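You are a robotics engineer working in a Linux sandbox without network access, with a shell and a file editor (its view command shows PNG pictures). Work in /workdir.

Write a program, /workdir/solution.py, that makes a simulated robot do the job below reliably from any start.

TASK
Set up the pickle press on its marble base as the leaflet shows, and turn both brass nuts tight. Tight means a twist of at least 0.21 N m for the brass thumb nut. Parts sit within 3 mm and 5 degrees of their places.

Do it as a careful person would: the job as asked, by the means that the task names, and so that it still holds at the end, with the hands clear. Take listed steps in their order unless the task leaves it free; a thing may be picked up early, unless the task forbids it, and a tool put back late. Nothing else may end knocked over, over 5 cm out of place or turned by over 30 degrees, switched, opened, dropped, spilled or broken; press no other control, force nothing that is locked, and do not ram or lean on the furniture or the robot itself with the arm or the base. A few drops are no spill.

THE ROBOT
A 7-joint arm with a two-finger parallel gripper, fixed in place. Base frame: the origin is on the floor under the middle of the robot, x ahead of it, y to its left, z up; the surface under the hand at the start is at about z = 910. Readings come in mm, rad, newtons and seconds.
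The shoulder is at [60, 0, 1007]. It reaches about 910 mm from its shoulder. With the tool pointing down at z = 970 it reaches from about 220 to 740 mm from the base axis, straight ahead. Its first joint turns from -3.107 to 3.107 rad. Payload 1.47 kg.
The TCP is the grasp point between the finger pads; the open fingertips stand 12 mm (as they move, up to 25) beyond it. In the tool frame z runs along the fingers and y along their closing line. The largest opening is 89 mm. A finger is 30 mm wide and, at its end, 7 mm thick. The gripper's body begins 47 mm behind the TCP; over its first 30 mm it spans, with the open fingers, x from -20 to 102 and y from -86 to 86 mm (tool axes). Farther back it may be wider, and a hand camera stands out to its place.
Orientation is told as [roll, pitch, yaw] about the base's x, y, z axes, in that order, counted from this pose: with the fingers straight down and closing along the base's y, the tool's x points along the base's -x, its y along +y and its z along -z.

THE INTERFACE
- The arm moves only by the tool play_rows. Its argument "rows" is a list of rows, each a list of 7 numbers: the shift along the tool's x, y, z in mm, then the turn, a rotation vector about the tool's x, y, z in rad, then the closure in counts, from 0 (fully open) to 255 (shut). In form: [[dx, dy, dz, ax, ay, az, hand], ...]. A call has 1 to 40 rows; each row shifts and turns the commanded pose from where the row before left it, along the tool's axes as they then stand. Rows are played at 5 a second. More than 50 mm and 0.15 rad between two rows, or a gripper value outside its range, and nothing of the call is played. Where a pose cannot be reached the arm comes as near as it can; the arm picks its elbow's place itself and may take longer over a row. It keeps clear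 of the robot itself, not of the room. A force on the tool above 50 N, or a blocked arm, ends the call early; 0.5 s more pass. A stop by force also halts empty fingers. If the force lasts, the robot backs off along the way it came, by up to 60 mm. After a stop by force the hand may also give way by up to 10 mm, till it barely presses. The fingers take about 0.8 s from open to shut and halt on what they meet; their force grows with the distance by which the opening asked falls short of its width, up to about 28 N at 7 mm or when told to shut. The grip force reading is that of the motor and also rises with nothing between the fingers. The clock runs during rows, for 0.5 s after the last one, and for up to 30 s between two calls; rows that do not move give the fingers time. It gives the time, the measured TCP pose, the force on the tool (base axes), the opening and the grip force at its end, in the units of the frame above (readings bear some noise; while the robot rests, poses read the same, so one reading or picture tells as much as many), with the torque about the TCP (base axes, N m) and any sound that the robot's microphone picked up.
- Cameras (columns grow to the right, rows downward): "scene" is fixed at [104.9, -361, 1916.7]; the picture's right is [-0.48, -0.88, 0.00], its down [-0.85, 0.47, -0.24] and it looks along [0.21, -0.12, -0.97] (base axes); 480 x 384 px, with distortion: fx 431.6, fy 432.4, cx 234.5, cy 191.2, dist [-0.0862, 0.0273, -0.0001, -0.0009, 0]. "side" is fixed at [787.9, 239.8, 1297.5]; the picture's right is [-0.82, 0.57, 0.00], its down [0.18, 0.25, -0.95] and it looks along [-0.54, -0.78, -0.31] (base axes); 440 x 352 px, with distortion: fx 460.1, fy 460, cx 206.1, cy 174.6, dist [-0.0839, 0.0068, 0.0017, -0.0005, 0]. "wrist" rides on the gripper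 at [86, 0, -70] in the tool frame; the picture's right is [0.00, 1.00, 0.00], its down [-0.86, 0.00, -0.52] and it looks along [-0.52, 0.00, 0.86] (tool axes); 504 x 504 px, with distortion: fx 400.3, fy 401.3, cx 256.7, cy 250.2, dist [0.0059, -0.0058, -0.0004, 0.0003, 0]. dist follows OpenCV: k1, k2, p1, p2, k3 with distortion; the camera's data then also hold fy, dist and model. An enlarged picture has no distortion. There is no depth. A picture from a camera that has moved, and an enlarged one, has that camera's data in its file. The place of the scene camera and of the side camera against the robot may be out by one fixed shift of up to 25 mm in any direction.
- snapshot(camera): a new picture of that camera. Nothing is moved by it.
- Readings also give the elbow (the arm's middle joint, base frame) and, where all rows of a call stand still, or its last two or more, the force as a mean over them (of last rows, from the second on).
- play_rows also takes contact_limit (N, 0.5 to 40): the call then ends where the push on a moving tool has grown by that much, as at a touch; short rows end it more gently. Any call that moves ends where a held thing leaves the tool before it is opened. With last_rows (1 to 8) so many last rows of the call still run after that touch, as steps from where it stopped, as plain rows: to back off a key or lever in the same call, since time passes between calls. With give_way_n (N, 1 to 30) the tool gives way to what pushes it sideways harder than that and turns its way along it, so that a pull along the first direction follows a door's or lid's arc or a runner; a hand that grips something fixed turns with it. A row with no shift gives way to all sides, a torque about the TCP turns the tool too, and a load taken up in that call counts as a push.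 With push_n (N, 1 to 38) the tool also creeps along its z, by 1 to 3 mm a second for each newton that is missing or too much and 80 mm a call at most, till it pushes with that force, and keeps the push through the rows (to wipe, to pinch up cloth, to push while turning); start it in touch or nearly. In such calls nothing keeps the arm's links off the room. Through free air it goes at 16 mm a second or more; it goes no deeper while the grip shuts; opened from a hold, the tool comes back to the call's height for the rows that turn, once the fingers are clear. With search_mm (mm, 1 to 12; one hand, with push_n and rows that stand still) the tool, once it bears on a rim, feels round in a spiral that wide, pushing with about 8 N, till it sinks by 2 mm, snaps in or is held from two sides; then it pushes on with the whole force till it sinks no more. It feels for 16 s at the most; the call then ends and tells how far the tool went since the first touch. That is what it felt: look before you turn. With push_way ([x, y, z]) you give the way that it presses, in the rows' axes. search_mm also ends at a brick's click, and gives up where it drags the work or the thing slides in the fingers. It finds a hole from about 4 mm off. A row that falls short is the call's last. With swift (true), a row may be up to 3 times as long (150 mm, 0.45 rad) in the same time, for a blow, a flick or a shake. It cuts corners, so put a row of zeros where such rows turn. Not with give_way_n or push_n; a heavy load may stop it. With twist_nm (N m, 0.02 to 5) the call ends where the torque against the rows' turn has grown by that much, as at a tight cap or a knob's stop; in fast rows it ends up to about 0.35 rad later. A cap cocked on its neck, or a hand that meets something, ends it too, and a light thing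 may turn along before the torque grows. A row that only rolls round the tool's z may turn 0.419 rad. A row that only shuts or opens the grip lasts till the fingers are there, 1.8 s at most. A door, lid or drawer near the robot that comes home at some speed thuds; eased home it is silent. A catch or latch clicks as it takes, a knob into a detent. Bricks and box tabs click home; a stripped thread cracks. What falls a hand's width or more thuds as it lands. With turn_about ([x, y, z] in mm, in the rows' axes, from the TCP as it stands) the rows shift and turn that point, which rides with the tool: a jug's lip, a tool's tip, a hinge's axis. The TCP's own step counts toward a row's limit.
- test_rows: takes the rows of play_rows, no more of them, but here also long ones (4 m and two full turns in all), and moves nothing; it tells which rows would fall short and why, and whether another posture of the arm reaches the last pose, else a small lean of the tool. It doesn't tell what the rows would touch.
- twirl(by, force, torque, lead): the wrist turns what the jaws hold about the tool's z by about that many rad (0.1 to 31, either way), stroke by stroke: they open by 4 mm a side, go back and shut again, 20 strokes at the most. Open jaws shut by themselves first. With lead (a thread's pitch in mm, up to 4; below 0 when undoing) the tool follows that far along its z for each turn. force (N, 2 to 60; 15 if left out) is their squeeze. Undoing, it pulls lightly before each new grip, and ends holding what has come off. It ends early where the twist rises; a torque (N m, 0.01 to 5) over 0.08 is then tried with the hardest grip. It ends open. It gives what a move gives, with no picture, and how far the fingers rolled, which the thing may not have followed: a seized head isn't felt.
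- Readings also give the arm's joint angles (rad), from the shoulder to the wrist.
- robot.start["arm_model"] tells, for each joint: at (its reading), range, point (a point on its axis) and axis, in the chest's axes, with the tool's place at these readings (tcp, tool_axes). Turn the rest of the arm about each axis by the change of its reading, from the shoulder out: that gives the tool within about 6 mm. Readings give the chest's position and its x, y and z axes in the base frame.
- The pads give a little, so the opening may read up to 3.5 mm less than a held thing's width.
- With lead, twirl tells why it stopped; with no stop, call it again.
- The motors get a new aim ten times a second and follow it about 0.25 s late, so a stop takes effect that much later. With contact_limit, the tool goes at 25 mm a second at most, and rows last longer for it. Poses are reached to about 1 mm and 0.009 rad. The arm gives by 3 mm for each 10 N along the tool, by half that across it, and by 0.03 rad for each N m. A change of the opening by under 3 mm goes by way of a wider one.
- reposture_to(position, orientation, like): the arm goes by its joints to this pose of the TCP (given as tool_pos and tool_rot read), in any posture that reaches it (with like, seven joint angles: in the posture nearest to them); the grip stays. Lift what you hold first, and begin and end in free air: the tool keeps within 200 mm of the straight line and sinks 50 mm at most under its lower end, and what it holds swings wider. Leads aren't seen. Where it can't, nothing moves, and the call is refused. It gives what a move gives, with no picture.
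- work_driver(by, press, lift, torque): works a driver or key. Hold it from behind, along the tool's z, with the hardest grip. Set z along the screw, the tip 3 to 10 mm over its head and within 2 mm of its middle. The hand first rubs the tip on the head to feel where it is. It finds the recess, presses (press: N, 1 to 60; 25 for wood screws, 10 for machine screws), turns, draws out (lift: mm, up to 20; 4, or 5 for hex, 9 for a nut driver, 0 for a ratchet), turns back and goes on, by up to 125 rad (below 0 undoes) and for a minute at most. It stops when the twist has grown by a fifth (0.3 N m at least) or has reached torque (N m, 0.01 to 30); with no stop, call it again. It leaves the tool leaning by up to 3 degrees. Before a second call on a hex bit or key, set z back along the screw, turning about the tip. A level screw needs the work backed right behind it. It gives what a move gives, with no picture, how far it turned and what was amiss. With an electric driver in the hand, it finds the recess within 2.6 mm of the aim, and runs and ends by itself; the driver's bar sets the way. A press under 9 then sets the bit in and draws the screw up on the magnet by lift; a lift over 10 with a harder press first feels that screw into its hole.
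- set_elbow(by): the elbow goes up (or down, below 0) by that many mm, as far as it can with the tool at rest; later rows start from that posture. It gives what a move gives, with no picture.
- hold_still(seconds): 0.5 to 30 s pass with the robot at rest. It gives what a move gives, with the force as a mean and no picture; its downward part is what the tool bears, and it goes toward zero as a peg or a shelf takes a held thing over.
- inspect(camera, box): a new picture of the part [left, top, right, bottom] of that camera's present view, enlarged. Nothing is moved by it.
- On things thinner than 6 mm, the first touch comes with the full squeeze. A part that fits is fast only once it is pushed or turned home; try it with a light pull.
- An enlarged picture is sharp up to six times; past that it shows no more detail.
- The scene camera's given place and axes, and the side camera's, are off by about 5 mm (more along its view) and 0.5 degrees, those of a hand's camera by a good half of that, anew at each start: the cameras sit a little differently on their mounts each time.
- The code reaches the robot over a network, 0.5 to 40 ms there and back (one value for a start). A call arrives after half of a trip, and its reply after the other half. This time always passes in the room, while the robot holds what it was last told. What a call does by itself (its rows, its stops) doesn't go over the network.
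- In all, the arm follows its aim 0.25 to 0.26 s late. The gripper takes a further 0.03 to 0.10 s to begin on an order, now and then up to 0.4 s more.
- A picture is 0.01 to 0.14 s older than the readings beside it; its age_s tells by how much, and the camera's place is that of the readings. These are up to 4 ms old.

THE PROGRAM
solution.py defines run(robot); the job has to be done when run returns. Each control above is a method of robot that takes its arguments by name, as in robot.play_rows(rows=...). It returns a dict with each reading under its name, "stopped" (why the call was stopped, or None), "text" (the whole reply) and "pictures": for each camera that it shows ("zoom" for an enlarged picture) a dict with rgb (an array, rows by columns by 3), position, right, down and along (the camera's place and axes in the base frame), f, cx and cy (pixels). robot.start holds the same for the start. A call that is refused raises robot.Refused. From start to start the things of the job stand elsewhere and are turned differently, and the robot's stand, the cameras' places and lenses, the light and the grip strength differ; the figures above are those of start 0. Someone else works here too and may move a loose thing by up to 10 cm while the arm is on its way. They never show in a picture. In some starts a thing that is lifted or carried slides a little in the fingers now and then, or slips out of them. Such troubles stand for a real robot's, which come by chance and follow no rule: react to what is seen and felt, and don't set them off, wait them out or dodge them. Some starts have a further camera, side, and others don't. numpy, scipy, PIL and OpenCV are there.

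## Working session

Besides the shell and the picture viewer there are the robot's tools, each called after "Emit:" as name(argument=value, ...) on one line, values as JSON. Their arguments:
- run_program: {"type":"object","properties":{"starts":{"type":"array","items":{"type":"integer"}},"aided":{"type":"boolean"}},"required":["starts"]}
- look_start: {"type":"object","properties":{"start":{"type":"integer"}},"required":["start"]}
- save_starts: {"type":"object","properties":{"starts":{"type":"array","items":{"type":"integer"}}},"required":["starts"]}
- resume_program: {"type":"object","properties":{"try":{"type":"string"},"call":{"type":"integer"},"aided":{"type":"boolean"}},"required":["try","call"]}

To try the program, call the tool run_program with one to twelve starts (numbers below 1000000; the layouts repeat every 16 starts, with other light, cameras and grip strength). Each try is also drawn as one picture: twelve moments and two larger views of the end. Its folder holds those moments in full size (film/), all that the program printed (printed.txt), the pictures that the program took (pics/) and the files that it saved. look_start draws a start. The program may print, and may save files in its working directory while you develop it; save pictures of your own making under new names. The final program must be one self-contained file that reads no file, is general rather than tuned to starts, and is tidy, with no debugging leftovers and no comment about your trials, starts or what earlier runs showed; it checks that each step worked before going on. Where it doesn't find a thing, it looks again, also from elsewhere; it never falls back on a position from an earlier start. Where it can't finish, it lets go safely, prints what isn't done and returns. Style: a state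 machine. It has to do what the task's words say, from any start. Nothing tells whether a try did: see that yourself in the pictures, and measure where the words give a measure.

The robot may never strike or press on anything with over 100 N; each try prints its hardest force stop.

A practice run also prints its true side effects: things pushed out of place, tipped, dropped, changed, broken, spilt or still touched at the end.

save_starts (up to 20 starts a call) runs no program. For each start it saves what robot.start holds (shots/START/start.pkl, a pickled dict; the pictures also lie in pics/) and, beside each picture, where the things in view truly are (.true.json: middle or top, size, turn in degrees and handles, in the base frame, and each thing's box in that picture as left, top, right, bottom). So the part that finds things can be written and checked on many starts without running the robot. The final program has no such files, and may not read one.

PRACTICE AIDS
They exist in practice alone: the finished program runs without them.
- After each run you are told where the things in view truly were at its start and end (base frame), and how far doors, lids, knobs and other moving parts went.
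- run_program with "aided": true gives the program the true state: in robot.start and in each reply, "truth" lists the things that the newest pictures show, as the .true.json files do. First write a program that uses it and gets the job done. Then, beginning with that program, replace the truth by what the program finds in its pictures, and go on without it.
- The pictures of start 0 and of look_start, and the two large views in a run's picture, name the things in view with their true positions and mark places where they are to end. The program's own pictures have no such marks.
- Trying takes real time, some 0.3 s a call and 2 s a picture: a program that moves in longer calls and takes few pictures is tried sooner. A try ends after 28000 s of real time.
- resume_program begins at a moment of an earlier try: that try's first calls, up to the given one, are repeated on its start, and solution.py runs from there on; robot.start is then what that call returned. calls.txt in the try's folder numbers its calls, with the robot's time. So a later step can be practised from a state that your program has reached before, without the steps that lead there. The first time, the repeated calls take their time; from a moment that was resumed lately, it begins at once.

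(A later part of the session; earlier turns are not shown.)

```bash
cd /workdir && cat src/e_job.py
```

```text
# ---------------------------------------------------------------- the job

THREAD_LEAD, THREAD_LENGTH = 1.25, 6.5
TIGHT, SNUG = 0.25, 0.4           # N m: the twist that a nut must be felt to bear, and the most that it then gets
# Where the camera looks during the survey: the spot (outwards and leftwards from the base), the hand's yaw from
# the base's bearing, and its lean.
SURVEY = [(40, 110, 16, 0), (0, 200, 30, -8), (-20, 240, 70, 15), (-140, 240, 70, 15), (-170, 0, 160, -22),
          (-140, -260, 290, 15), (-20, -260, 290, 15), (0, -220, 330, -8), (40, -110, 344, 0)]
NUDGES = [(0, 0), (0, 0), (0.7, 0), (-0.4, 0.6), (-0.4, -0.6)]    # sideways, for each attempt at seating a part
ASIDE_GAP, ASIDE_ENTRY = 6., 16.  # a spot aside is planned this far above the counter, and neared from this far above
PATIENCE = 8                      # troubles with one part before the job is given up


class Job:
    """The state machine: each state is a method that returns the next one."""

    def __init__(self, robot):
        self.robot, self.arm = robot, Arm(robot)
        self.base = Part(BASE)
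        self.parts = [Part(DISH, (0, 0, 24), 4), Part(BASKET, (0, 0, 29), 6), Part(PLATE, (0, 0, 73.5), 22),
                      Part(BLOCK, (0, 0, 84.5), 26), Part(BAR, (0, 0, 125), 25),
                      Part(NUT, (POST_X, 0, 149.5), 0.5), Part(NUT, (-POST_X, 0, 149.5), 0.5)]
        self.part = self.base        # the part being worked on
        self.planes, self.bare = [], None
        self.middle = None           # the middle of the workplace
        self.grasp = None
        self.in_hand = None          # the part's frame in the tool frame, as last measured
        self.aside = None            # where the part is being put, if not in its place
        self.taken = None            # the hand's pose when it took the part
        self.final = None            # the hand's pose for letting go of it
        self.trouble = None

    def run(self):
        state = self.survey
        while state:
            try:
                state = state()
            except (Trouble, ValueError, cv2.error) as trouble:    # the last two: a picture with too little in it
                print(f'{self.part.kind.name}: {trouble}')
                self.trouble = trouble
                self.part.troubles += 1
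                state = self.recover if self.part.troubles < PATIENCE else self.give_up

    # ------------------------------------------------------------ what is known

    def known(self, but=None):
        return [p for p in [self.base] + self.parts if p.T is not None and p is not but]

    def others(self, part):
        return [(p.kind.solids, p.T) for p in self.known(part)]

    def room(self, without=None):
        return Room(self.middle, self.planes, self.bare, self.known(without))

    def floor(self, but=None):
        """The height above which nothing loose can be, even if it has been moved unseen."""
        return max([COUNTER + 40] + [COUNTER + 24 + p.kind.height for p in self.parts if not p.done and p is not but])

    def place_of(self, part):
        """The frame in which a part belongs: on the base's axis, as far as the part that guides it allows."""
        goal = self.base.T @ frame(part.seat)
        if part.kind in (BASKET, PLATE, BLOCK):
            off = (self.parts[self.parts.index(part) - 1].T[:3, 3] - goal[:3, 3]) * [1, 1, 0]
            goal[:3, 3] += off - unit(off) * min(np.linalg.norm(off), 0.6)
        return goal

    def goal(self):
        return self.place_of(self.part) if self.aside is None else self.aside

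    def misplaced(self, part, T, sunk=0.):
        """How far a frame is from the part's place: sideways at the farthest end, upwards, and in tilt."""
        place = self.base.T @ frame(part.seat)
        ends = np.array([[0, 0, 0.]] if part.kind.round else [[POST_X, 0, 0], [-POST_X, 0, 0]])
        apart = [np.linalg.norm((apply(T, e) - apply(place, ends))[:, :2], axis=1).max() for e in (ends, -ends)]
        return min(apart), T[2, 3] - place[2, 3] + sunk, tilt(T)

    def surroundings(self, part, by):
        return (apply(part.T, part.kind.surface(6))[::5, None] + by * np.vstack([np.eye(3), -np.eye(3)])).reshape(-1, 3)

    def track(self, part, view, spread=9.):
        """Fits a resting part near where it was last seen."""
        step = 0.75 * part.kind.step
        shifts = grid(span(-spread, spread, step), span(-spread, spread, step), [0.])
        slacks = (STILL, FLAT) if part is self.base else ([3, 3, 0.3, 0.002, 0.002, 0.05], LOOSE)
        return follow(part.kind, [part.T], shifts, view, self.others(part), *slacks)

    def possible(self, part, views, point):
        """Whether the part can be at a point: not in the air, in a wall or the leaflet, or where its twin is seen."""
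        eyes = np.array([view.eye for view in clearest(views, point, 3)] or [point + UP])
        for twin in (p.middle - point for p in self.known(part) if p.kind is part.kind):
            sights = unit(point - eyes)
            if np.mean((np.linalg.norm(np.cross(sights, twin), axis=1) < 18) & (sights @ twin > -25)) >= 0.5:
                return False
        on_press = np.linalg.norm((point - self.middle)[:2]) < 130
        borne = part is self.base or on_press or point[2] < self.floor(part) + part.kind.radius
        return borne and all(normal @ point - offset > 4 for normal, offset in self.planes)

    def find_in(self, part, views, **how):
        """Looks for a part all over these views."""
        fit = find(part.kind, views, self.middle, self.others(part), partial(self.possible, part, views), **how)
        fit.T = part.kind.nearest(fit.T, np.eye(4) if part.T is None else part.T)
        return fit

    def find_fallen(self, part, views):
        """Looks for a part that may lie in any way: on the counter, or else on top of other things."""
        fit = self.find_in(part, views, fallen=True)
        return fit if fit.sure else best_of(fit, self.find_in(part, views, fallen=True, supports=range(36, 151, 12)))

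    def fit_in_hand(self, view):
        """Fits the held part, which may have slid between the pads or swung about their closing line."""
        kind, hand, others = self.part.kind, self.arm.T, self.others(self.part)
        T, axes, step = hand @ self.in_hand, hand[:3, :3], 0.75 * kind.step
        shifts = grid(span(-7, 7, step), [0.], span(-5, 19, step)) @ axes.T
        sag = 0.015 if GRIPS[kind].rim else 0.003
        tight, slack = [0.5, 0.5, 0.25, sag, 0.004, 0.005], [4, 0.7, 4, sag, 0.02, 0.01]
        guesses = [frame(-UP * slid) @ T for slid in range(0, 19, 3)]
        fit = follow(kind, guesses, shifts, view, others, tight, slack, axes)
        if not fit.sure:
            seeds = [about(apply(hand, UP * 18), axes[:, 1] * a) @ T for a in rad([-30, -20, -12, -6, 6, 12, 20, 30])]
            swung = search(kind, seeds, shifts, [view], others, slack, axes)
            fit = swung if swung.score > fit.score + 0.03 else fit
        return fit

    def measure_in_hand(self):
        """Sees how the held part sits in the fingers now."""
        part, arm = self.part, self.arm
        part.T = arm.T @ self.in_hand
        fit = self.fit_in_hand(arm.look(self.surroundings(part, 12)))
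        if not fit.good:
            raise Trouble('it cannot be made out between the fingers')
        part.T, self.in_hand = fit.T, invert(arm.T) @ fit.T

    def check_press(self):
        """Follows the base, and what is set up on it, if it has been moved."""
        base, view = self.base, self.arm.look()
        still = refine(BASE, base.T, [view], self.others(base), STILL, windows=(1, 0.7, 0.5))
        if still.edges < 0.7:
            fit = self.track(base, view, 6)
            fit = fit if fit.good else self.find_in(base, [view])
            if fit.good and fit.edges > still.edges + (0.12 if fit.sure else 0.25):
                motion = fit.T @ invert(base.T)
                for part in [base] + [p for p in self.parts if p.done]:
                    part.T = motion @ part.T

    # ------------------------------------------------------------ moving about

    def body(self):
        """Points on the hand and on what it holds, in the tool frame."""
        points = hand_points(round(self.arm.opening))
        return np.vstack([points, apply(self.in_hand, self.part.kind.surface(7))]) if self.arm.holding else points

    def travel(self, goal):
        """Goes to a pose by a free way. A steep pitch is taken up and given up on the spot."""
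        arm, held = self.arm, self.part if self.arm.holding else None
        room, floor, body = self.room(held), self.floor(held), self.body()
        stops = [pose * [1, 1, 1, 1, 0, 1] for pose in (arm.aim, goal) if pose[4] > STEEP]
        for stop in stops:
            stop[2] = max(stop[2], room.lowest(stop, body, floor)[0])
        for stop in stops + [goal]:
            arm.follow(room.route(arm.aim, stop, body, floor), 28 if arm.holding else 35)
        arm.settle(goal)

    def look_at(self, target, yaw):
        """Takes the camera to where it sees a target from above, at about this yaw."""
        room, body = self.room(), self.body()
        for turn in rad(sorted(range(-300, 301, 30), key=abs)):
            around = bearing(target) + np.clip(yaw + turn - bearing(target), rad(35), rad(325))
            pose = viewpoint(target, around, 0., 300)
            pose[2] = max(pose[2], room.lowest(pose, body, self.floor())[0])
            if pose[2] < 1200:
                self.travel(within_reach(pose))
                return self.arm.look()
        raise Trouble('there is no room for a look')

    def tour(self):
        """Goes round the workplace, well above it, and takes pictures."""
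        arm, ahead = self.arm, bearing(self.middle)
        out, left = np.array([np.cos(ahead), np.sin(ahead), 0]), np.array([-np.sin(ahead), np.cos(ahead), 0])
        arm.set_opening(FULL_OPENING)
        shots = []
        for e, t, yaw, lean in SURVEY[::1 if arm.aim[5] - ahead < np.pi else -1]:
            spot = np.r_[self.middle[:2], COUNTER] + e * out + t * left
            pose = within_reach(viewpoint(spot, ahead + rad(yaw), rad(lean), 400 if lean > -15 else 340))
            if self.bare is not None and not shots:
                self.travel(pose)
            else:
                arm.move(pose, 40)
                arm.settle()
            shots.append(arm.shot())
        return shots

    def withdraw(self, by):
        """Draws the open hand back from a part, upwards as far as the arm reaches."""
        arm = self.arm
        first = farthest(arm.aim, backed(arm.aim, min(by, 28)), FULL_REACH)
        arm.follow([first[None], within_reach(raised(first, max(by - 28, 0)))[None]], 14)

    # ------------------------------------------------------------ finding things

    def survey(self):
        """Finds the workplace, checks the hand camera's mount, and maps the walls and the parts."""
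        arm, picture = self.arm, self.robot.start['pictures']['scene']
        self.middle = View(picture, told_frame(picture)).on_counter([[picture['cx'], picture['cy']]])[0]
        ahead = bearing(self.middle)
        start = np.r_[SHOULDER[0] + 340 * np.cos(ahead), 340 * np.sin(ahead), 1220, 0, 0, 0]
        start[5] = np.clip(arm.aim[5], ahead + rad(20), ahead + rad(340))
        arm.move(start, 40)
        start[5] = ahead + rad(20 if start[5] - ahead < np.pi else 340)
        arm.move(start)
        arm.settle()
        shots = [arm.shot()]
        arm.counter = counter_colour([shots[0][0]])
        fit = self.find_in(self.base, [arm.view(shots[0])])
        if fit.good:
            self.middle = fit.T[:3, 3]
        shots += self.tour()

        pictures = [picture for picture, _ in shots]
        matches = match_pictures(pictures)
        arm.mount, arm.counter = calibrate(shots, matches, arm.mount), counter_colour(pictures)
        views = [arm.view(shot) for shot in shots]
        for part in [self.base] + self.parts:
            fit = self.find_in(part, views)
            part.T = fit.T if fit.good else None
        if self.base.T is None:
            raise Trouble('it is nowhere to be seen')
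        self.base.T = refine(BASE, self.base.T, views, self.others(self.base), FLAT, windows=(1.5, 1, 0.7, 0.5)).T
        self.middle = self.base.T[:3, 3]
        self.planes = steep_planes(triangulate(views, matches), np.array([p.middle for p in self.known()]))
        self.bare = bare_counter(views, map_cells(self.middle))
        return self.next_part

    def next_part(self):
        self.part = next((p for p in self.parts if not p.done), None)
        if self.part is None:
            self.part = self.base
            return self.finish
        return self.locate if self.part.T is None else self.approach

    def locate(self):
        """Looks for the part: first around where it was, from two sides, then all over the counter."""
        part, views = self.part, []
        part.T = None
        if part.hint is not None:
            self.arm.set_opening(FULL_OPENING)
            spot = np.r_[part.hint[:2], COUNTER + 20]
            for turn in (0, rad(60) * np.sign(bearing(spot) + np.pi - self.arm.aim[5])):
                views.append(self.look_at(spot, self.arm.aim[5] + turn))
        fit = self.find_fallen(part, views) if views else Fit(np.eye(4))
        if not fit.sure:
            views += [self.arm.view(shot) for shot in self.tour()]
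            fit = best_of(fit, self.find_fallen(part, views))
        if not fit.good:
            raise Trouble('it is nowhere to be seen')
        part.T = fit.T
        if part.kind is BLOCK and abs(part.T[2, 2]) < 0.5:    # only a look at one of its ends tells where its hole is
            ahead = bearing(part.middle)
            self.look_at(part.middle, ahead + np.pi + lined_up(np.arctan2(part.T[1, 2], part.T[0, 2]) - ahead))
            self.sight(part)
        return self.approach

    # ------------------------------------------------------------ picking up

    def free_spots(self, part):
        """Frames on the bare counter where a part can be put down for a new grasp, the nearest first."""
        room, kind, spots = self.room(part), part.kind, []
        foot = kind.solids[0].surface(8) * [1, 1, 0]
        around = np.vstack([(foot[:, None] + circle(10, 0, 8)).reshape(-1, 3), circle(52, 0, 4), circle(30, 0, 4)])
        hand = np.vstack([foot, *(circle(r, 0, 8) for r in span(5, 75, 7))])
        for r, a in grid(np.arange(320, 561, 30), bearing(self.middle) + rad(np.arange(-40, 41, 4))):
            for yaw in [0.] if kind.round else rad(np.arange(0, 180, 15)):
                spot = frame([SHOULDER[0] + r * np.cos(a), r * np.sin(a), COUNTER + ASIDE_GAP], UP * yaw)
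                highest = room.maps[0][room.cells(apply(spot, hand))].max()
                if highest < COUNTER + 30 and not room.covered(apply(spot, around)):
                    spots.append(spot)
                    break
        return sorted(spots, key=lambda T: np.linalg.norm(T[:3, 3] - (part.middle + self.middle) / 2))
< truncated lines 279-344 >
..., spots = self.part.kind, self.part.T, self.free_spots(self.part)
        for turn in (np.pi / 2, 0):
            for (self.grasp, release), self.aside in product(self.turning_grasps(room, T, turn)[:3], spots):
                grip, in_hand = self.grasp.grip, self.grasp.in_hand
                body = np.vstack([hand_points(grip.parted), apply(in_hand, kind.surface(3))])
                ahead = bearing(self.aside[:3, 3])
                for yaw in ahead + rad([90, 270, 180]) if kind.round else heading(self.aside) + rad([0, 180]):
                    hand = to_frames([0, 0, 0, *release, yaw])
                    middle, lowest = apply(hand @ in_hand, UP * kind.height / 2), apply(hand, body)[:, 2].min()
                    self.final = to_pose(frame(self.aside[:3, 3] - [*middle[:2], lowest]) @ hand)
                    after = to_frames(raised(self.final, -ASIDE_GAP)) @ in_hand
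                    way = [self.final, raised(self.final, 60)]
                    if reachable(way).all() and room.clearance(way, hand_points(grip.parted)) == 12 and (
                            tilt(after) < rad(60) or not kind.round or self.turning_grasps(room, after, np.pi / 2, 16)):
                        return True
        return False

    def sight(self, part):
        """Looks where the part lies, which should be where it was last seen, and after a fall which way up it is."""
        arm = self.arm
        view = arm.look(self.surroundings(part, 14))
        fit = self.track(part, view)
        if not fit.sure:
            fit = best_of(fit, self.find_in(part, [view, arm.look()], fallen=part.dropped))
        if not fit.good:
            raise Trouble('it is no longer where it was')
        part.T = fit.T
        shows_a_face = abs(unit(view.eye - part.middle) @ fit.T[:3, 2]) > 0.3
        if part.dropped and part.kind in (PLATE, BLOCK, NUT) and shows_a_face:
            flipped = fit.T @ about(UP * FALLEN_GRIPS[part.kind].middle, [np.pi, 0, 0])
            same, other = (refine(part.kind, T, [view], self.others(part), LOOSE) for T in (fit.T, flipped))
            part.T = other.T if other.merit > same.merit + 0.04 else fit.T

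    def go_over(self, hand, back):
        """Goes to where the hand starts in towards its frame on the part. Tells whether the part is still there."""
        part = self.part
        planned = part.T @ hand
        self.travel(to_pose(planned) + back)
        self.sight(part)
        change = invert(planned) @ part.T @ hand
        return np.linalg.norm(change[:3, 3]) < 6 and angle(change) < rad(5)

    def once_more(self):
        self.part.troubles += 0.5
        return self.approach if self.part.troubles < PATIENCE else self.give_up

    def approach(self):
        """Plans a grasp and goes to just above the part."""
        part = self.part
        if (part.kind is BAR and len(part.blocked) >= 4) or not self.plan_pick():
            return self.drag
        self.arm.set_opening(self.grasp.grip.opening)
        return self.take if self.go_over(self.grasp.hand, self.grasp.back) else self.once_more

    def plan_drag(self):
        """A pull at one end of the bar over bare counter, along its length and then out to one side.

        Gives the hand's frame on the bar and the shifts at the corner and at the end of its way, in the bar's frame.
        """
        T, room = self.part.T, self.room(self.part)
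        for length, way, side in product(range(170, -1, -10), (1, -1), (1, -1)):
            swept = np.vstack([grid(way * span(125, 126 + length, 4), span(-8, 8, 4), [0.]),
                               grid(way * span(length + 40, length + 108, 4), side * span(30, 75, 4), [0.])])
            if room.covered(apply(T, swept)) > 0.1:
                continue
            shifts = np.array([[way * length, 0, 0], [way * length, side * 60, 0]])
            for lean in rad([10, 20, 30]):
                hand = to_frames([way * 70, 0, BAR.height, 0, -lean, -side * np.pi / 2])
                hand[:3, 3] -= hand[:3, :3] @ [PAD, 0, tip_length(0)]
                start, corner, end = (to_pose(T @ frame(shift) @ hand) for shift in (np.zeros(3), *shifts))
                poses = [backed(start, 60), *line(start, corner, 10), *line(corner, end, 10), backed(end, 60)]
                if reachable(poses).all() and room.clearance(poses, hand_points(0)) == 12:
                    return hand, shifts
        raise Trouble('the hand finds no way to take it')

    def drag(self):
        """Pulls the bar out of a narrow place, with the fingertips pressed on it."""
        part, arm = self.part, self.arm
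        if part.kind is not BAR or tilt(part.T) > rad(15):
            raise Trouble('the hand finds no way to take it')
        hand, shifts = self.plan_drag()
        back = self.way_back(self.room(), to_pose(part.T @ hand), 0)
        if back is None:
            raise Trouble('the hand finds no way to take it')
        arm.set_opening(0)
        if self.go_over(hand, back):
            pose = to_pose(part.T @ hand, arm.aim[5])
            arm.move(raised(pose, 8))
            arm.settle()
            arm.feel(raised(pose, -5), step=1.5)
            corner, end = (arm.aim + np.r_[part.T[:2, :2] @ shift[:2], 0, 0, 0, 0] for shift in shifts)
            way = np.vstack([[arm.aim] * 5, line(arm.aim, corner, 8), line(corner, end, 6)])
            arm.play(way, push_n=8, push_way=[float(c) for c in -arm.T[2, :3]])
            part.T, part.blocked = part.T @ frame(shifts.mean(0)), []
            self.withdraw(100)
            self.sight(part)
        return self.once_more

    def take(self):
        """Lowers the fingers around the part, shuts them and lifts it."""
        part, arm, grip = self.part, self.arm, self.grasp.grip
        pose = to_pose(part.T @ self.grasp.hand, arm.aim[5])
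        arm.move(pose + self.grasp.back - 8 * unit(self.grasp.back))
        arm.settle()
        for _ in range(3):
            touched = arm.feel(pose)
            if not touched or arm.pose[2] - pose[2] < 3:
                break
        if arm.pose[2] - pose[2] >= 3:
            part.blocked += list(fingertips(pose, grip.opening))
            raise Blocked('the fingers met something on their way down')
        if touched:
            arm.move(backed(arm.aim, 0.7))
        fit = self.track(part, arm.look(self.surroundings(part, 10)), 4)
        if not fit.good or np.abs(fit.T[:3, 3] - part.T[:3, 3]).max() > 5:
            raise Trouble('it is not between the fingers')
        part.T, planned = fit.T, self.grasp.in_hand
        self.in_hand = frame((invert(arm.T) @ part.T - planned)[:3, 3] * [1, 0, 1]) @ planned
        arm.closure = 255
        arm.play(np.array([arm.aim] * 3))
        if not grip.width - 2.5 < arm.opening < grip.width + self.grasp.cocked + 2.5:
            raise Trouble(f'the fingers shut to {arm.opening:.1f} mm instead of {grip.width:.1f} mm')
        arm.holding, self.taken = True, arm.aim
        if part.kind is NUT and self.misplaced(part, part.T)[0] < 3 and self.caught():
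            return self.screw
        arm.move(raised(arm.aim, 12), 4)
        return self.carry

    # ------------------------------------------------------------ setting down

    def entry(self):
        return self.part.entry if self.aside is None else ASIDE_ENTRY

    def plan_placing(self):
        """Chooses the hand's pose for letting go of the part: at its goal, or failing that where it was taken."""
        part = self.part
        ends = placings(self.room(part), part.kind, invert(self.in_hand), self.goal(), self.entry())
        if ends:
            self.final = min(ends, key=lambda end: end[1] + 60 * abs(end[0][5] - self.arm.aim[5]))[0]
        else:
            self.final = raised(self.taken, ASIDE_GAP)
            self.aside = to_frames(self.final) @ self.in_hand

    def carry(self):
        """Lifts the part clear of its neighbours and takes it to above its goal, as near as the arm reaches."""
        part, arm = self.part, self.arm
        if self.final is None:
            self.plan_placing()
        pose = raised(self.final, self.entry() + 10)
        pose[2] = max(pose[2], self.room(part).lowest(pose, self.body(), self.floor(part), 6)[0])
        arm.move(farthest(arm.aim, raised(arm.aim, max(pose[2] - arm.aim[2], 0))), 20)
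        self.travel(within_reach(pose))
        return self.set_down if self.aside is None else self.put_aside

    def aim_at_goal(self):
        """Works out anew the pose that brings the part, as it now sits in the fingers, to its goal."""
        kind, goal, hand = self.part.kind, self.goal(), to_frames(self.final)
        T = hand @ self.in_hand
        lean = np.cross(T[:3, 2], goal[:3, 2])
        hand = frame(turn=unit(lean) * np.arcsin(min(np.linalg.norm(lean), 1))) @ hand
        if not kind.round:
            hand = frame(turn=UP * lined_up(heading(goal) - heading(hand @ self.in_hand))) @ hand
        hand[:3, 3] += goal[:3, 3] - (hand @ self.in_hand)[:3, 3]
        self.final = to_pose(hand, self.final[5])
        if not reachable([self.final, raised(self.final, self.entry() + 3)], FULL_REACH + 1).all():
            raise Trouble('it sits in the fingers so that its place is out of reach')

    def lower(self):
        """Brings the part over its goal and lowers it until it bears on something."""
        arm, above = self.arm, raised(self.final, self.entry() + 3)
        start = raised(arm.aim, max(above[2] - arm.aim[2], 0))
        over = raised(above, min(start[2] - above[2], 3 + 40 * reachable(raised(above, 45))))
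        for waypoint in (start, over, above):
            if np.abs(waypoint - arm.aim).max() > 0.002:
                arm.feel(waypoint)
        if np.linalg.norm(arm.aim[:3] - above[:3]) > 1.5:
            return
        arm.settle(above)
        seat = self.final if self.aside is None else raised(self.final, -ASIDE_GAP)
        for _ in range(5):
            before = arm.pose[2]
            touched = arm.feel(raised(seat, -4), step=2)
            if not touched or arm.pose[2] - seat[2] < 1.2 or before - arm.pose[2] < 0.7:
                break

    def put_aside(self):
        self.lower()
        T = self.arm.T @ self.in_hand
        self.part.T = T if tilt(T) > rad(20) else frame(self.aside[:3, 3] - UP * ASIDE_GAP, UP * heading(T))
        self.part.blocked = []
        return self.let_go

    def set_down(self):
        """Lines the part up with its place and lowers it until it sits."""
        part, arm = self.part, self.arm
        self.measure_in_hand()
        self.check_press()
        for nudge in NUDGES:
            self.aim_at_goal()
            self.final[:2] += nudge
            self.lower()
            self.measure_in_hand()
            off = part.T[:3, 3] - self.goal()[:3, 3]
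            if off[2] < 2.2 and np.linalg.norm(off[:2]) < 2.5:
                if part.kind is not NUT:
                    return self.let_go
                if self.caught():
                    return self.screw
        raise Trouble('it does not go into its place')

    def let_go(self):
        part, arm = self.part, self.arm
        arm.set_opening(self.grasp.grip.parted)
        self.withdraw(60)
        if self.aside is None:
            return self.check_placed
        self.sight(part)
        return self.once_more

    def check_placed(self):
        """Sees that the part sits in its place."""
        part, arm = self.part, self.arm
        fit = self.track(part, arm.look(self.surroundings(part, 12)), 6)
        if not fit.good:
            raise Trouble('it is not where it was let go')
        part.T = fit.T
        self.check_press()
        sideways, upwards, leaning = self.misplaced(part, part.T, THREAD_LENGTH * (part.kind is NUT))
        if sideways > 2.8 or abs(upwards) > 2.8 or leaning > rad(3.5):
            raise Trouble(f'it sits {sideways:.1f} mm beside and {upwards:.1f} mm above its place, '
                          f'tilted by {np.degrees(leaning):.1f} degrees')
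        part.done = True
        return self.next_part

    # ------------------------------------------------------------ the nuts

    def caught(self):
        """Pulls lightly at the nut. Tells whether the thread holds it."""
        arm, start = self.arm, self.arm.aim
        held = arm.feel(raised(start, 4), step=1) and arm.pose[2] < start[2] + 2.5
        arm.move(start, 2)
        return held

    def screw(self):
        """Takes the nut anew, square on its stud, turns it down until it is tight, and snugs it up."""
        part, arm, place = self.part, self.arm, self.place_of(self.part)
        sunk = np.clip(place[2, 3] - part.T[2, 3] - 1, 0, THREAD_LENGTH)
        arm.set_opening(GRIPS[NUT].opening)
        arm.settle(np.r_[(place @ next(holds(NUT))[0])[:3, 3] - UP * sunk, 0, 0, arm.aim[5]])
        left, stopped = 2 * np.pi * (THREAD_LENGTH - sunk) / THREAD_LEAD + 4, ''
        while left > 0.5 and not stopped:
            stopped = arm.call('twirl', by=float(min(left, 31)), force=15, torque=TIGHT, lead=THREAD_LEAD)
            left -= max(arm.reading['fingers rolled'], 1)
        part.T, arm.aim = frame(-UP * THREAD_LENGTH) @ place, arm.pose
        if 'torque asked' not in stopped:
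            raise Blocked('it does not get tight')
        arm.call('twirl', by=1, force=60, torque=SNUG)
        arm.aim = arm.pose
        self.withdraw(60)
        return self.check_placed

    # ------------------------------------------------------------ trouble, and the end

    def recover(self):
        part, arm = self.part, self.arm
        if part is self.base:
            return self.survey
        if arm.holding:
            self.aside, self.final = next(iter(self.free_spots(part)), None), None
            arm.feel(raised(arm.aim, 5))
            return self.carry
        part.hint = arm.pose[:3] if isinstance(self.trouble, Lost) or part.T is None else part.middle
        if isinstance(self.trouble, Lost):
            part.T, part.dropped = None, True
            arm.call('hold_still', seconds=1.5)
        arm.set_opening(max(arm.opening, self.grasp.grip.opening if self.grasp else 0))
        self.withdraw(60)
        return self.approach if isinstance(self.trouble, Blocked) and not part.dropped else self.locate

    def finish(self):
        self.travel(within_reach(np.r_[self.arm.aim[:2], 1180, 0, 0, self.arm.aim[5]]))
        print('The press is set up and both nuts are tight.')

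    def give_up(self):
        """Sets down what the hand holds, and draws the hand away."""
        arm = self.arm
        try:
            if arm.holding:
                arm.feel(raised(arm.aim, COUNTER - 5 - arm.aim[2] + tip_length(arm.opening)))
            arm.set_opening(min(max(arm.opening + 10, 15), FULL_OPENING))
            self.withdraw(100)
        except Trouble as trouble:
            print(f'The hand could not be drawn away: {trouble}')
        print('Not done: ' + ', '.join(p.kind.name for p in self.parts if not p.done))


def run(robot):
    Job(robot).run()
```

```bash
cd /workdir && sed -n 275,348p src/e_job.py; cat src/d_grasp.py
```

```text
                if highest < COUNTER + 30 and not room.covered(apply(spot, around)):
                    spots.append(spot)
                    break
        return sorted(spots, key=lambda T: np.linalg.norm(T[:3, 3] - (part.middle + self.middle) / 2))

    def way_back(self, room, pose, opening, draw=backed):
        """The step from a grasp to the pose from which the hand looks at the part and goes in, if there is one."""
        poses = np.array([draw(pose, by) for by in range(45, 160, 5)])
        free = poses[:, 2] >= room.lowest(poses, hand_points(opening), self.floor(), margin=6, above=25)
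        return poses[free.argmax()] - pose if free.any() and reachable(poses[free.argmax()]) else None

    def choose_grasp(self, room, T, aside):
        """The best grasp, if any, of the part lying at T, for bringing it to its place or to a spot aside."""
        part, grip = self.part, GRIPS[self.part.kind]
        goal, entry = (self.place_of(part), part.entry) if aside is None else (aside, ASIDE_ENTRY)
        best, best_cost, support = None, np.inf, apply(T, part.kind.surface(6))[:, 2].min()
        rolled = rolls(part.kind)[:1 if aside is None else None]
        for hold, hold_cost in holds(part.kind):
            if part.kind is NUT and aside is None and hold_cost:
                continue
            ends = placings(room, part.kind, hold, goal, entry)
            for spin, roll in product(spins(part.kind) if ends else (), rolled):
                hand = about(UP * grip.middle, [roll, 0, 0]) @ spin @ hold
                hand[2, 3] += abs(np.sin(roll)) * grip.opening / 2
                pose = to_pose(T @ hand)
                cost = hold_cost + 600 * abs(roll) + 30 * abs(pose[5] - self.arm.aim[5]) + self.repeats(pose, grip)
                cost += min(c + 60 * abs(end[5] - pose[5]) for end, c in ends)
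                cost += 500 * max(np.hypot(*pose[3:5]) - rad(23), 0)
                if cost >= best_cost or np.hypot(*pose[3:5]) > STEEP or not reachable([pose, raised(pose, 60)]).all():
                    continue
                points = apply(to_frames(pose), hand_points(grip.opening))
                covered = room.covered(points)
                cost += np.inf if (roll and covered > 0.3) or points[:, 2].min() < support - 0.5 else 150 * covered
                cost += tightness(room, [backed(pose, by) for by in (0, 25, 50)], grip.opening)
                back = self.way_back(room, pose, grip.opening) if cost < best_cost else None
                if back is not None:
                    held = about(UP * grip.middle, [roll / 2, 0, 0]) @ spin @ hold
                    best, best_cost = Grasp(grip, hand, invert(held), back, 18 * abs(np.sin(roll))), cost
        return best

    def repeats(self, pose, grip):
        """The cost of taking the fingertips to where they have met something before."""
        tips = fingertips(pose, grip.opening)
        return 400 * sum(np.linalg.norm(tips - tip, axis=1).min() < 18 for tip in self.part.blocked)

    def plan_pick(self):
        """Chooses the grasp, and with it whether the part goes to its place or first to a free spot."""
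        room, self.final = self.room(self.part), None
        for self.aside in [None] + self.free_spots(self.part)[:9:4] if tilt(self.part.T) < rad(50) else []:
            self.grasp = self.choose_grasp(room, self.part.T, self.aside)
            if self.grasp:
                return True
        return self.part.kind in FALLEN_GRIPS and tilt(self.part.T) > rad(8) and self.plan_righting(room)

    def turning_grasps(self, room, T, turn, spare=8):
        """The grasps with room to turn the part from T, the best first, each with its roll and pitch for letting go."""
        found = []
        for grip, pose, release in turnings(self.part.kind, T, turn):
            back = self.way_back(room, pose, grip.opening, raised) if reachable(pose, spare=spare) else None
            if back is not None:
                hand = invert(T) @ to_frames(pose)
                cost = tightness(room, [pose], grip.opening) + self.repeats(pose, grip) + 200 * abs(pose[4])
                cost += 150 * room.covered(apply(to_frames(pose), hand_points(grip.opening)))
                cost += 30 * abs(pose[5] - self.arm.aim[5])
                found.append((cost, Grasp(grip, hand, invert(hand), back), release))
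        return [way[1:] for way in sorted(found, key=lambda way: way[0]) if way[0] < np.inf]

    def plan_righting(self, room):
        """Plans a quarter turn of a fallen part onto a free spot, or else moves it to where that can be done."""
        kind, T, spots = self.part.kind, self.part.T, self.free_spots(self.part)
        for turn in (np.pi / 2, 0):
            for (self.grasp, release), self.aside in product(self.turning_grasps(room, T, turn)[:3], spots):
                grip, in_hand = self.grasp.grip, self.grasp.in_hand
                body = np.vstack([hand_points(grip.parted), apply(in_hand, kind.surface(3))])

# ---------------------------------------------------------------- grasps

@dataclass(frozen=True)
class Grip:
    """How a kind of part is held. Heights are in the part's frame."""
    width: float                 # what the opening reads with the part between the pads
    opening: float               # the opening with which the fingers go around it
    middle: float                # height of the place that is pinched
    bottom: float = 0.           # the fingertips stay above this height
    leans: tuple = ()            # turns about the closing line, in degrees; they add reach
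    rim: float = 0.              # radius of the rim, if that is what is pinched
    shift: float = 0.            # how far off its middle it is held, towards the camera

    @property
    def parted(self):
        """The opening with which the fingers let go."""
        return min(self.width + 10, FULL_OPENING)


LEANS = (0, 8, -8, 15, -15, 22, -22)
GRIPS = {DISH: Grip(6, 15, 18, 11.5, LEANS[:5], rim=62.2),
         BASKET: Grip(5.6, 16, 58, 46.5, LEANS[:5], rim=44.2),
         PLATE: Grip(20, 38, 25, 12.5, LEANS),
         BLOCK: Grip(41.2, 58, 20, 8, LEANS),
         BAR: Grip(32, 48, 9, 1.5, (0, 8, 15, 22), shift=12),
         NUT: Grip(29.6, 44, 10.5, 1.5, LEANS)}
FALLEN_GRIPS = {PLATE: Grip(83.6, FULL_OPENING, 5.5), BLOCK: GRIPS[BLOCK], BAR: Grip(18, 36, 9), NUT: GRIPS[NUT]}
ENDWISE_GRIPS = {BLOCK: Grip(39.6, 54, 20), NUT: Grip(15.8, 30, 8)}    # across the two faces of a part on its side
PAD = 14.                        # half the width of a pad


@dataclass(eq=False)
class Part:
    kind: Kind
    seat: tuple = (0, 0, 0)      # its place, in the base's frame
    entry: float = 0.            # how far above that place it begins to be guided
    T: np.ndarray = None         # where it was last seen
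    done: bool = False
    dropped: bool = False        # whether it may lie in any way
    troubles: float = 0.
    hint: np.ndarray = None      # where to look first while its frame is unknown
    blocked: list = field(default_factory=list)    # where the fingertips were bound when they met something

    @property
    def middle(self):
        return apply(self.T, UP * self.kind.height / 2)


@dataclass
class Grasp:
    grip: Grip
    hand: np.ndarray             # the hand's frame in the part's frame
    in_hand: np.ndarray          # the part's frame in the tool frame, once the fingers have shut
    back: np.ndarray             # the step from the grasp to the pose from which the hand goes in
    cocked: float = 0.           # by how much the opening may then read more than the grip's width


def holds(kind):
    """The hand's frames in the part's frame, but for turns about the part's axis, each with its cost."""
    grip = GRIPS[kind]
    for side in (1, -1) if grip.rim else (1,):
        for lean in rad(grip.leans):
            hand = to_frames([0, 0, 0, 0, -lean, 0])
            depth = (grip.middle - grip.bottom - PAD * abs(np.sin(lean))) / np.cos(lean)
            hand[:3, 3] = [-grip.shift, side * grip.rim, grip.middle] + hand[:3, 2] * (depth - tip_length(grip.width))
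            yield hand, 350 * abs(lean)


def rolls(kind):
    """Turns about its length with which the bar can be taken close to a wall."""
    return [0.] if kind.round else rad([0, 6, -6, 10, -10, 14, -14])


def spins(kind):
    return [frame(turn=UP * a) for a in rad(np.arange(0, 360, 15 if kind.round else 180))]


def turning_ways(kind, T, turn):
    """Ways to turn a fallen part towards upright by at most this angle; the bar is only rolled until it drops flat.

    Each is the grip, the hand's roll, pitch and yaw for taking the part, and its roll and pitch for letting go.
    """
    grip, turn, top = FALLEN_GRIPS[kind], min(turn, tilt(T)), np.arctan2(T[1, 2], T[0, 2])
    if not kind.round:
        return [(grip, (0, pitch, heading(T) + back), Rotation.from_euler('yx', [pitch, roll]).as_euler('xyz')[:2])
                for pitch, back, roll in product(rad([0, -12, -22]), (0, np.pi), rad([45, -45]))]
    around = abs(T[2, 2]) > 0.99
    if turn:
        pitches = span(max(turn - rad(30), 0), min(turn, rad(60)) + 1e-6, rad(15))
        yaws = rad(np.arange(0, 360, 15)) if around else [top]
        return [(grip, (0, pitch, yaw), (0, pitch - turn)) for pitch in pitches for yaw in yaws]
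    yaws = [(grip, top + yaw) for yaw in rad(np.arange(0, 360, 15 if around else 180))]
    if kind in ENDWISE_GRIPS and abs(T[2, 2]) < 0.35:
        yaws += [(ENDWISE_GRIPS[kind], top + yaw) for yaw in rad([90, 270])]
    return [(grip, (0, pitch, yaw), (0, pitch)) for pitch in rad([0, -12, 12, -24, 24]) for grip, yaw in yaws]


def turnings(kind, T, turn):
    """Those ways in which the pads get a hold while the hand stays off the ground, with the pose for taking it."""
    steps = grid(span(-12, 12, 1), [0.], span(0, 14, 1))      # of the fingertips' middle from the pinched place
    for grip, angles, release in turning_ways(kind, T, turn):
        hand = to_frames([*apply(T, UP * grip.middle), *angles]) @ frame(-UP * tip_length(grip.width))
        part, hold = apply(invert(hand) @ T, kind.surface(3)), np.minimum(steps[:, 2], PAD - np.abs(steps[:, 0]))
        turned = to_frames([0, 0, 0, *release, 0])
        for up, opening, least in ((hand[2, :3], grip.width, 1.5), (turned[2, :3], grip.parted, -1.5)):
            hold[steps @ up + (hand_points(opening) @ up).min() < (part @ up).min() + least] = 0
        if hold.max() >= 2:
            yield grip, to_pose(hand @ frame(steps[hold.argmax()])), release


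def fingertips(pose, opening):
    return apply(to_frames(pose), [[0, side * (opening / 2 + 4), tip_length(opening)] for side in (1, -1)])


def backed(pose, by):
    """The pose drawn back along the fingers."""
    return pose - np.r_[to_frames(pose)[:3, 2] * by, 0, 0, 0]


def tightness(room, poses, opening):
    """The cost of having the hand at these poses, which grows as things come nearer."""
    return {0: np.inf, 2: 200, 6: 60, 12: 0}[room.clearance(poses, hand_points(opening))]


def placings(room, kind, hold, goal, entry):
    """The poses in which the hand can set a part down at a goal, each with its cost."""
    found = []
    for spin in spins(kind):
        pose = to_pose(goal @ spin @ hold)
        way = [pose, raised(pose, entry + 4)]
        if reachable(way, FULL_REACH).all():
            cost = tightness(room, way, GRIPS[kind].parted) + 4 * max(0, stretch(raised(pose, entry + 25)) - 630)
            if cost < np.inf:
                found.append((pose, cost))
    return found
```

```bash
cd /workdir && ls runs/034_start102 runs/034_start102/film; ls runs/034_start102/pics | grep png | tail -50 | tr '\n' ' '; cat runs/034_start102/printed.txt; sed -n 215,410p runs/034_start102/calls.txt | cut -c1-200
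```

```text
runs/034_start102:
calls.txt
film
film.png
pics
printed.txt
solution.py

runs/034_start102/film:
00_0s.png
01_27s.png
02_79s.png
03_104s.png
04_134s.png
05_170s.png
06_214s.png
07_270s.png
08_433s.png
09_549s.png
10_705s.png
11_854s.png
157_zoom.png 164_zoom.png 165_wrist.png 171_wrist.png 175_wrist.png 182_wrist.png 183_wrist.png 188_wrist.png 191_wrist.png 192_wrist.png 197_zoom.png 201_zoom.png 208_zoom.png 209_wrist.png 214_zoom.png 227_zoom.png 228_wrist.png 232_zoom.png 236_zoom.png 247_wrist.png 250_wrist.png 256_zoom.png 268_wrist.png 270_wrist.png 276_zoom.png 288_wrist.png 290_wrist.png 296_zoom.png 308_wrist.png 310_wrist.png 316_zoom.png 328_wrist.png 330_wrist.png 336_zoom.png 341_zoom.png 354_zoom.png 360_zoom.png 364_zoom.png 375_wrist.png 378_wrist.png 384_zoom.png 388_zoom.png 400_zoom.png 405_zoom.png 410_zoom.png 423_zoom.png 427_zoom.png 431_zoom.png 437_zoom.png 438_wrist.png thumb nut: it slipped out of the fingers
thumb nut: the fingers met something on their way down
thumb nut: the fingers met something on their way down
thumb nut: the fingers met something on their way down
thumb nut: the fingers met something on their way down
thumb nut: it slipped out of the fingers
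thumb nut: it slipped out of the fingers
Not done: thumb nut
215 496.3 s reposture_to
216 496.3 s snapshot
217 506.0 s play_rows
218 511.0 s play_rows
219 513.6 s play_rows
220 514.3 s reposture_to
221 514.4 s inspect
222 516.1 s play_rows
223 516.8 s reposture_to
224 519.4 s play_rows
225 520.4 s play_rows
226 521.3 s play_rows
227 522.3 s play_rows
228 524.4 s play_rows
229 525.8 s play_rows
230 528.4 s play_rows
231 530.9 s play_rows
232 531.7 s reposture_to
233 531.7 s snapshot
234 532.6 s reposture_to
235 532.6 s snapshot
236 548.8 s play_rows
237 551.2 s play_rows
238 553.8 s play_rows
239 554.5 s reposture_to
240 554.5 s inspect
241 556.2 s play_rows
242 557.0 s reposture_to
243 559.7 s play_rows
244 560.7 s play_rows
245 561.8 s play_rows
246 562.7 s play_rows
247 564.8 s play_rows
248 566.2 s play_rows
249 568.8 s play_rows
250 571.3 s play_rows
251 572.1 s reposture_to
252 572.1 s snapshot
253 573.0 s reposture_to
254 573.0 s snapshot
255 589.0 s play_rows
256 591.4 s play_rows
257 594.0 s play_rows
258 594.7 s reposture_to
259 594.7 s inspect
260 596.5 s play_rows
261 597.2 s reposture_to
262 599.9 s play_rows
263 601.0 s play_rows
264 602.1 s play_rows
265 603.0 s play_rows
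266 605.1 s play_rows
267 606.5 s play_rows
268 609.1 s play_rows
269 611.7 s play_rows
270 612.4 s reposture_to
271 612.4 s snapshot
272 613.3 s reposture_to
273 613.3 s snapshot
274 629.0 s play_rows
275 631.4 s play_rows
276 633.9 s play_rows
277 634.6 s reposture_to
278 634.7 s inspect
279 636.4 s play_rows
280 637.2 s reposture_to
281 639.9 s play_rows
282 640.9 s play_rows
283 641.9 s play_rows
284 642.8 s play_rows
285 645.0 s play_rows
286 646.3 s play_rows
287 648.9 s play_rows
288 651.5 s play_rows
289 652.2 s reposture_to
290 652.2 s snapshot
291 653.1 s reposture_to
292 653.1 s snapshot
293 669.5 s play_rows
294 671.9 s play_rows
295 674.5 s play_rows
296 675.2 s reposture_to
297 675.2 s inspect
298 676.9 s play_rows
299 677.6 s reposture_to
300 680.4 s play_rows
301 681.3 s play_rows
302 681.4 s inspect
303 683.3 s play_rows
304 684.9 s play_rows
305 686.0 s play_rows
306 689.0 s play_rows
307 691.6 s play_rows
308 692.3 s reposture_to
309 693.7 s play_rows
310 694.4 s reposture_to
311 697.7 s play_rows
312 698.8 s play_rows
313 699.9 s play_rows
314 702.0 s play_rows
315 702.1 s inspect
316 705.0 s play_rows
317 706.8 s play_rows
318 709.3 s play_rows
319 710.1 s reposture_to
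320 710.1 s inspect
321 712.3 s play_rows
322 713.0 s reposture_to
323 715.6 s play_rows
324 715.6 s inspect
325 717.9 s play_rows
326 719.4 s play_rows
327 720.6 s play_rows
328 722.6 s hold_still
329 724.0 s play_rows
330 726.1 s play_rows
331 727.6 s play_rows
332 731.1 s play_rows
333 732.8 s play_rows
334 733.6 s reposture_to
335 733.6 s snapshot
336 736.2 s play_rows
337 737.0 s reposture_to
338 737.0 s snapshot
339 761.7 s play_rows
340 764.3 s play_rows
341 766.9 s play_rows
342 767.6 s reposture_to
343 767.6 s inspect
344 769.3 s play_rows
345 770.0 s reposture_to
346 772.5 s play_rows
347 772.6 s inspect
348 774.5 s play_rows
349 776.0 s play_rows
350 777.2 s play_rows
351 779.8 s play_rows
352 781.6 s play_rows
353 782.3 s reposture_to
354 783.7 s play_rows
355 784.4 s reposture_to
356 787.9 s play_rows
357 789.0 s play_rows
358 791.2 s play_rows
359 791.2 s inspect
360 794.1 s play_rows
361 795.9 s play_rows
362 798.5 s play_rows
363 799.2 s reposture_to
364 799.2 s inspect
365 801.5 s play_rows
366 802.2 s reposture_to
367 804.8 s play_rows
368 804.8 s inspect
369 807.3 s play_rows
370 808.8 s play_rows
371 810.0 s play_rows
372 812.6 s play_rows
373 814.8 s play_rows
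374 815.5 s reposture_to
375 816.8 s play_rows
376 817.6 s reposture_to
377 820.9 s play_rows
378 821.9 s play_rows
379 823.1 s play_rows
380 825.2 s play_rows
381 825.2 s inspect
382 827.3 s play_rows
383 829.1 s play_rows
384 829.8 s reposture_to
385 829.9 s inspect
386 831.4 s play_rows
387 832.1 s reposture_to
388 834.7 s play_rows
389 834.7 s inspect
390 836.7 s play_rows
391 838.2 s play_rows
392 840.7 s play_rows
393 842.5 s play_rows
394 843.2 s reposture_to
395 843.2 s inspect
396 845.1 s snapshot
397 847.4 s play_rows
398 848.4 s play_rows
399 849.1 s reposture_to
400 850.1 s play_rows
401 851.3 s play_rows
402 854.0 s play_rows
```

```bash
cd /workdir && cat > /tmp/sh1.py <<'E'
import sys, cv2, numpy as np
run=sys.argv[1]; names=sys.argv[3:]
ims=[]
for n in names:
    im=cv2.imread(f'runs/{run}/pics/{n}.png'); im=cv2.resize(im,(440,440))
    cv2.putText(im,n,(5,20),0,0.6,(0,0,255),2); ims.append(im)
while len(ims)%4: ims.append(np.zeros_like(ims[0]))
cv2.imwrite(sys.argv[2],np.vstack([np.hstack(ims[i:i+4]) for i in range(0,len(ims),4)]))
E
python3 /tmp/sh1.py 034_start102 /tmp/a.png 228_wrist 232_zoom 236_zoom 247_wrist 250_wrist 256_zoom 276_zoom 296_zoom 316_zoom 328_wrist 336_zoom 341_zoom; python3 /tmp/sh1.py 034_start102 /tmp/b.png 354_zoom 360_zoom 364_zoom 375_wrist 384_zoom 388_zoom 400_zoom 405_zoom 410_zoom 423_zoom 431_zoom 437_zoom
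```

```text
(no output)
```

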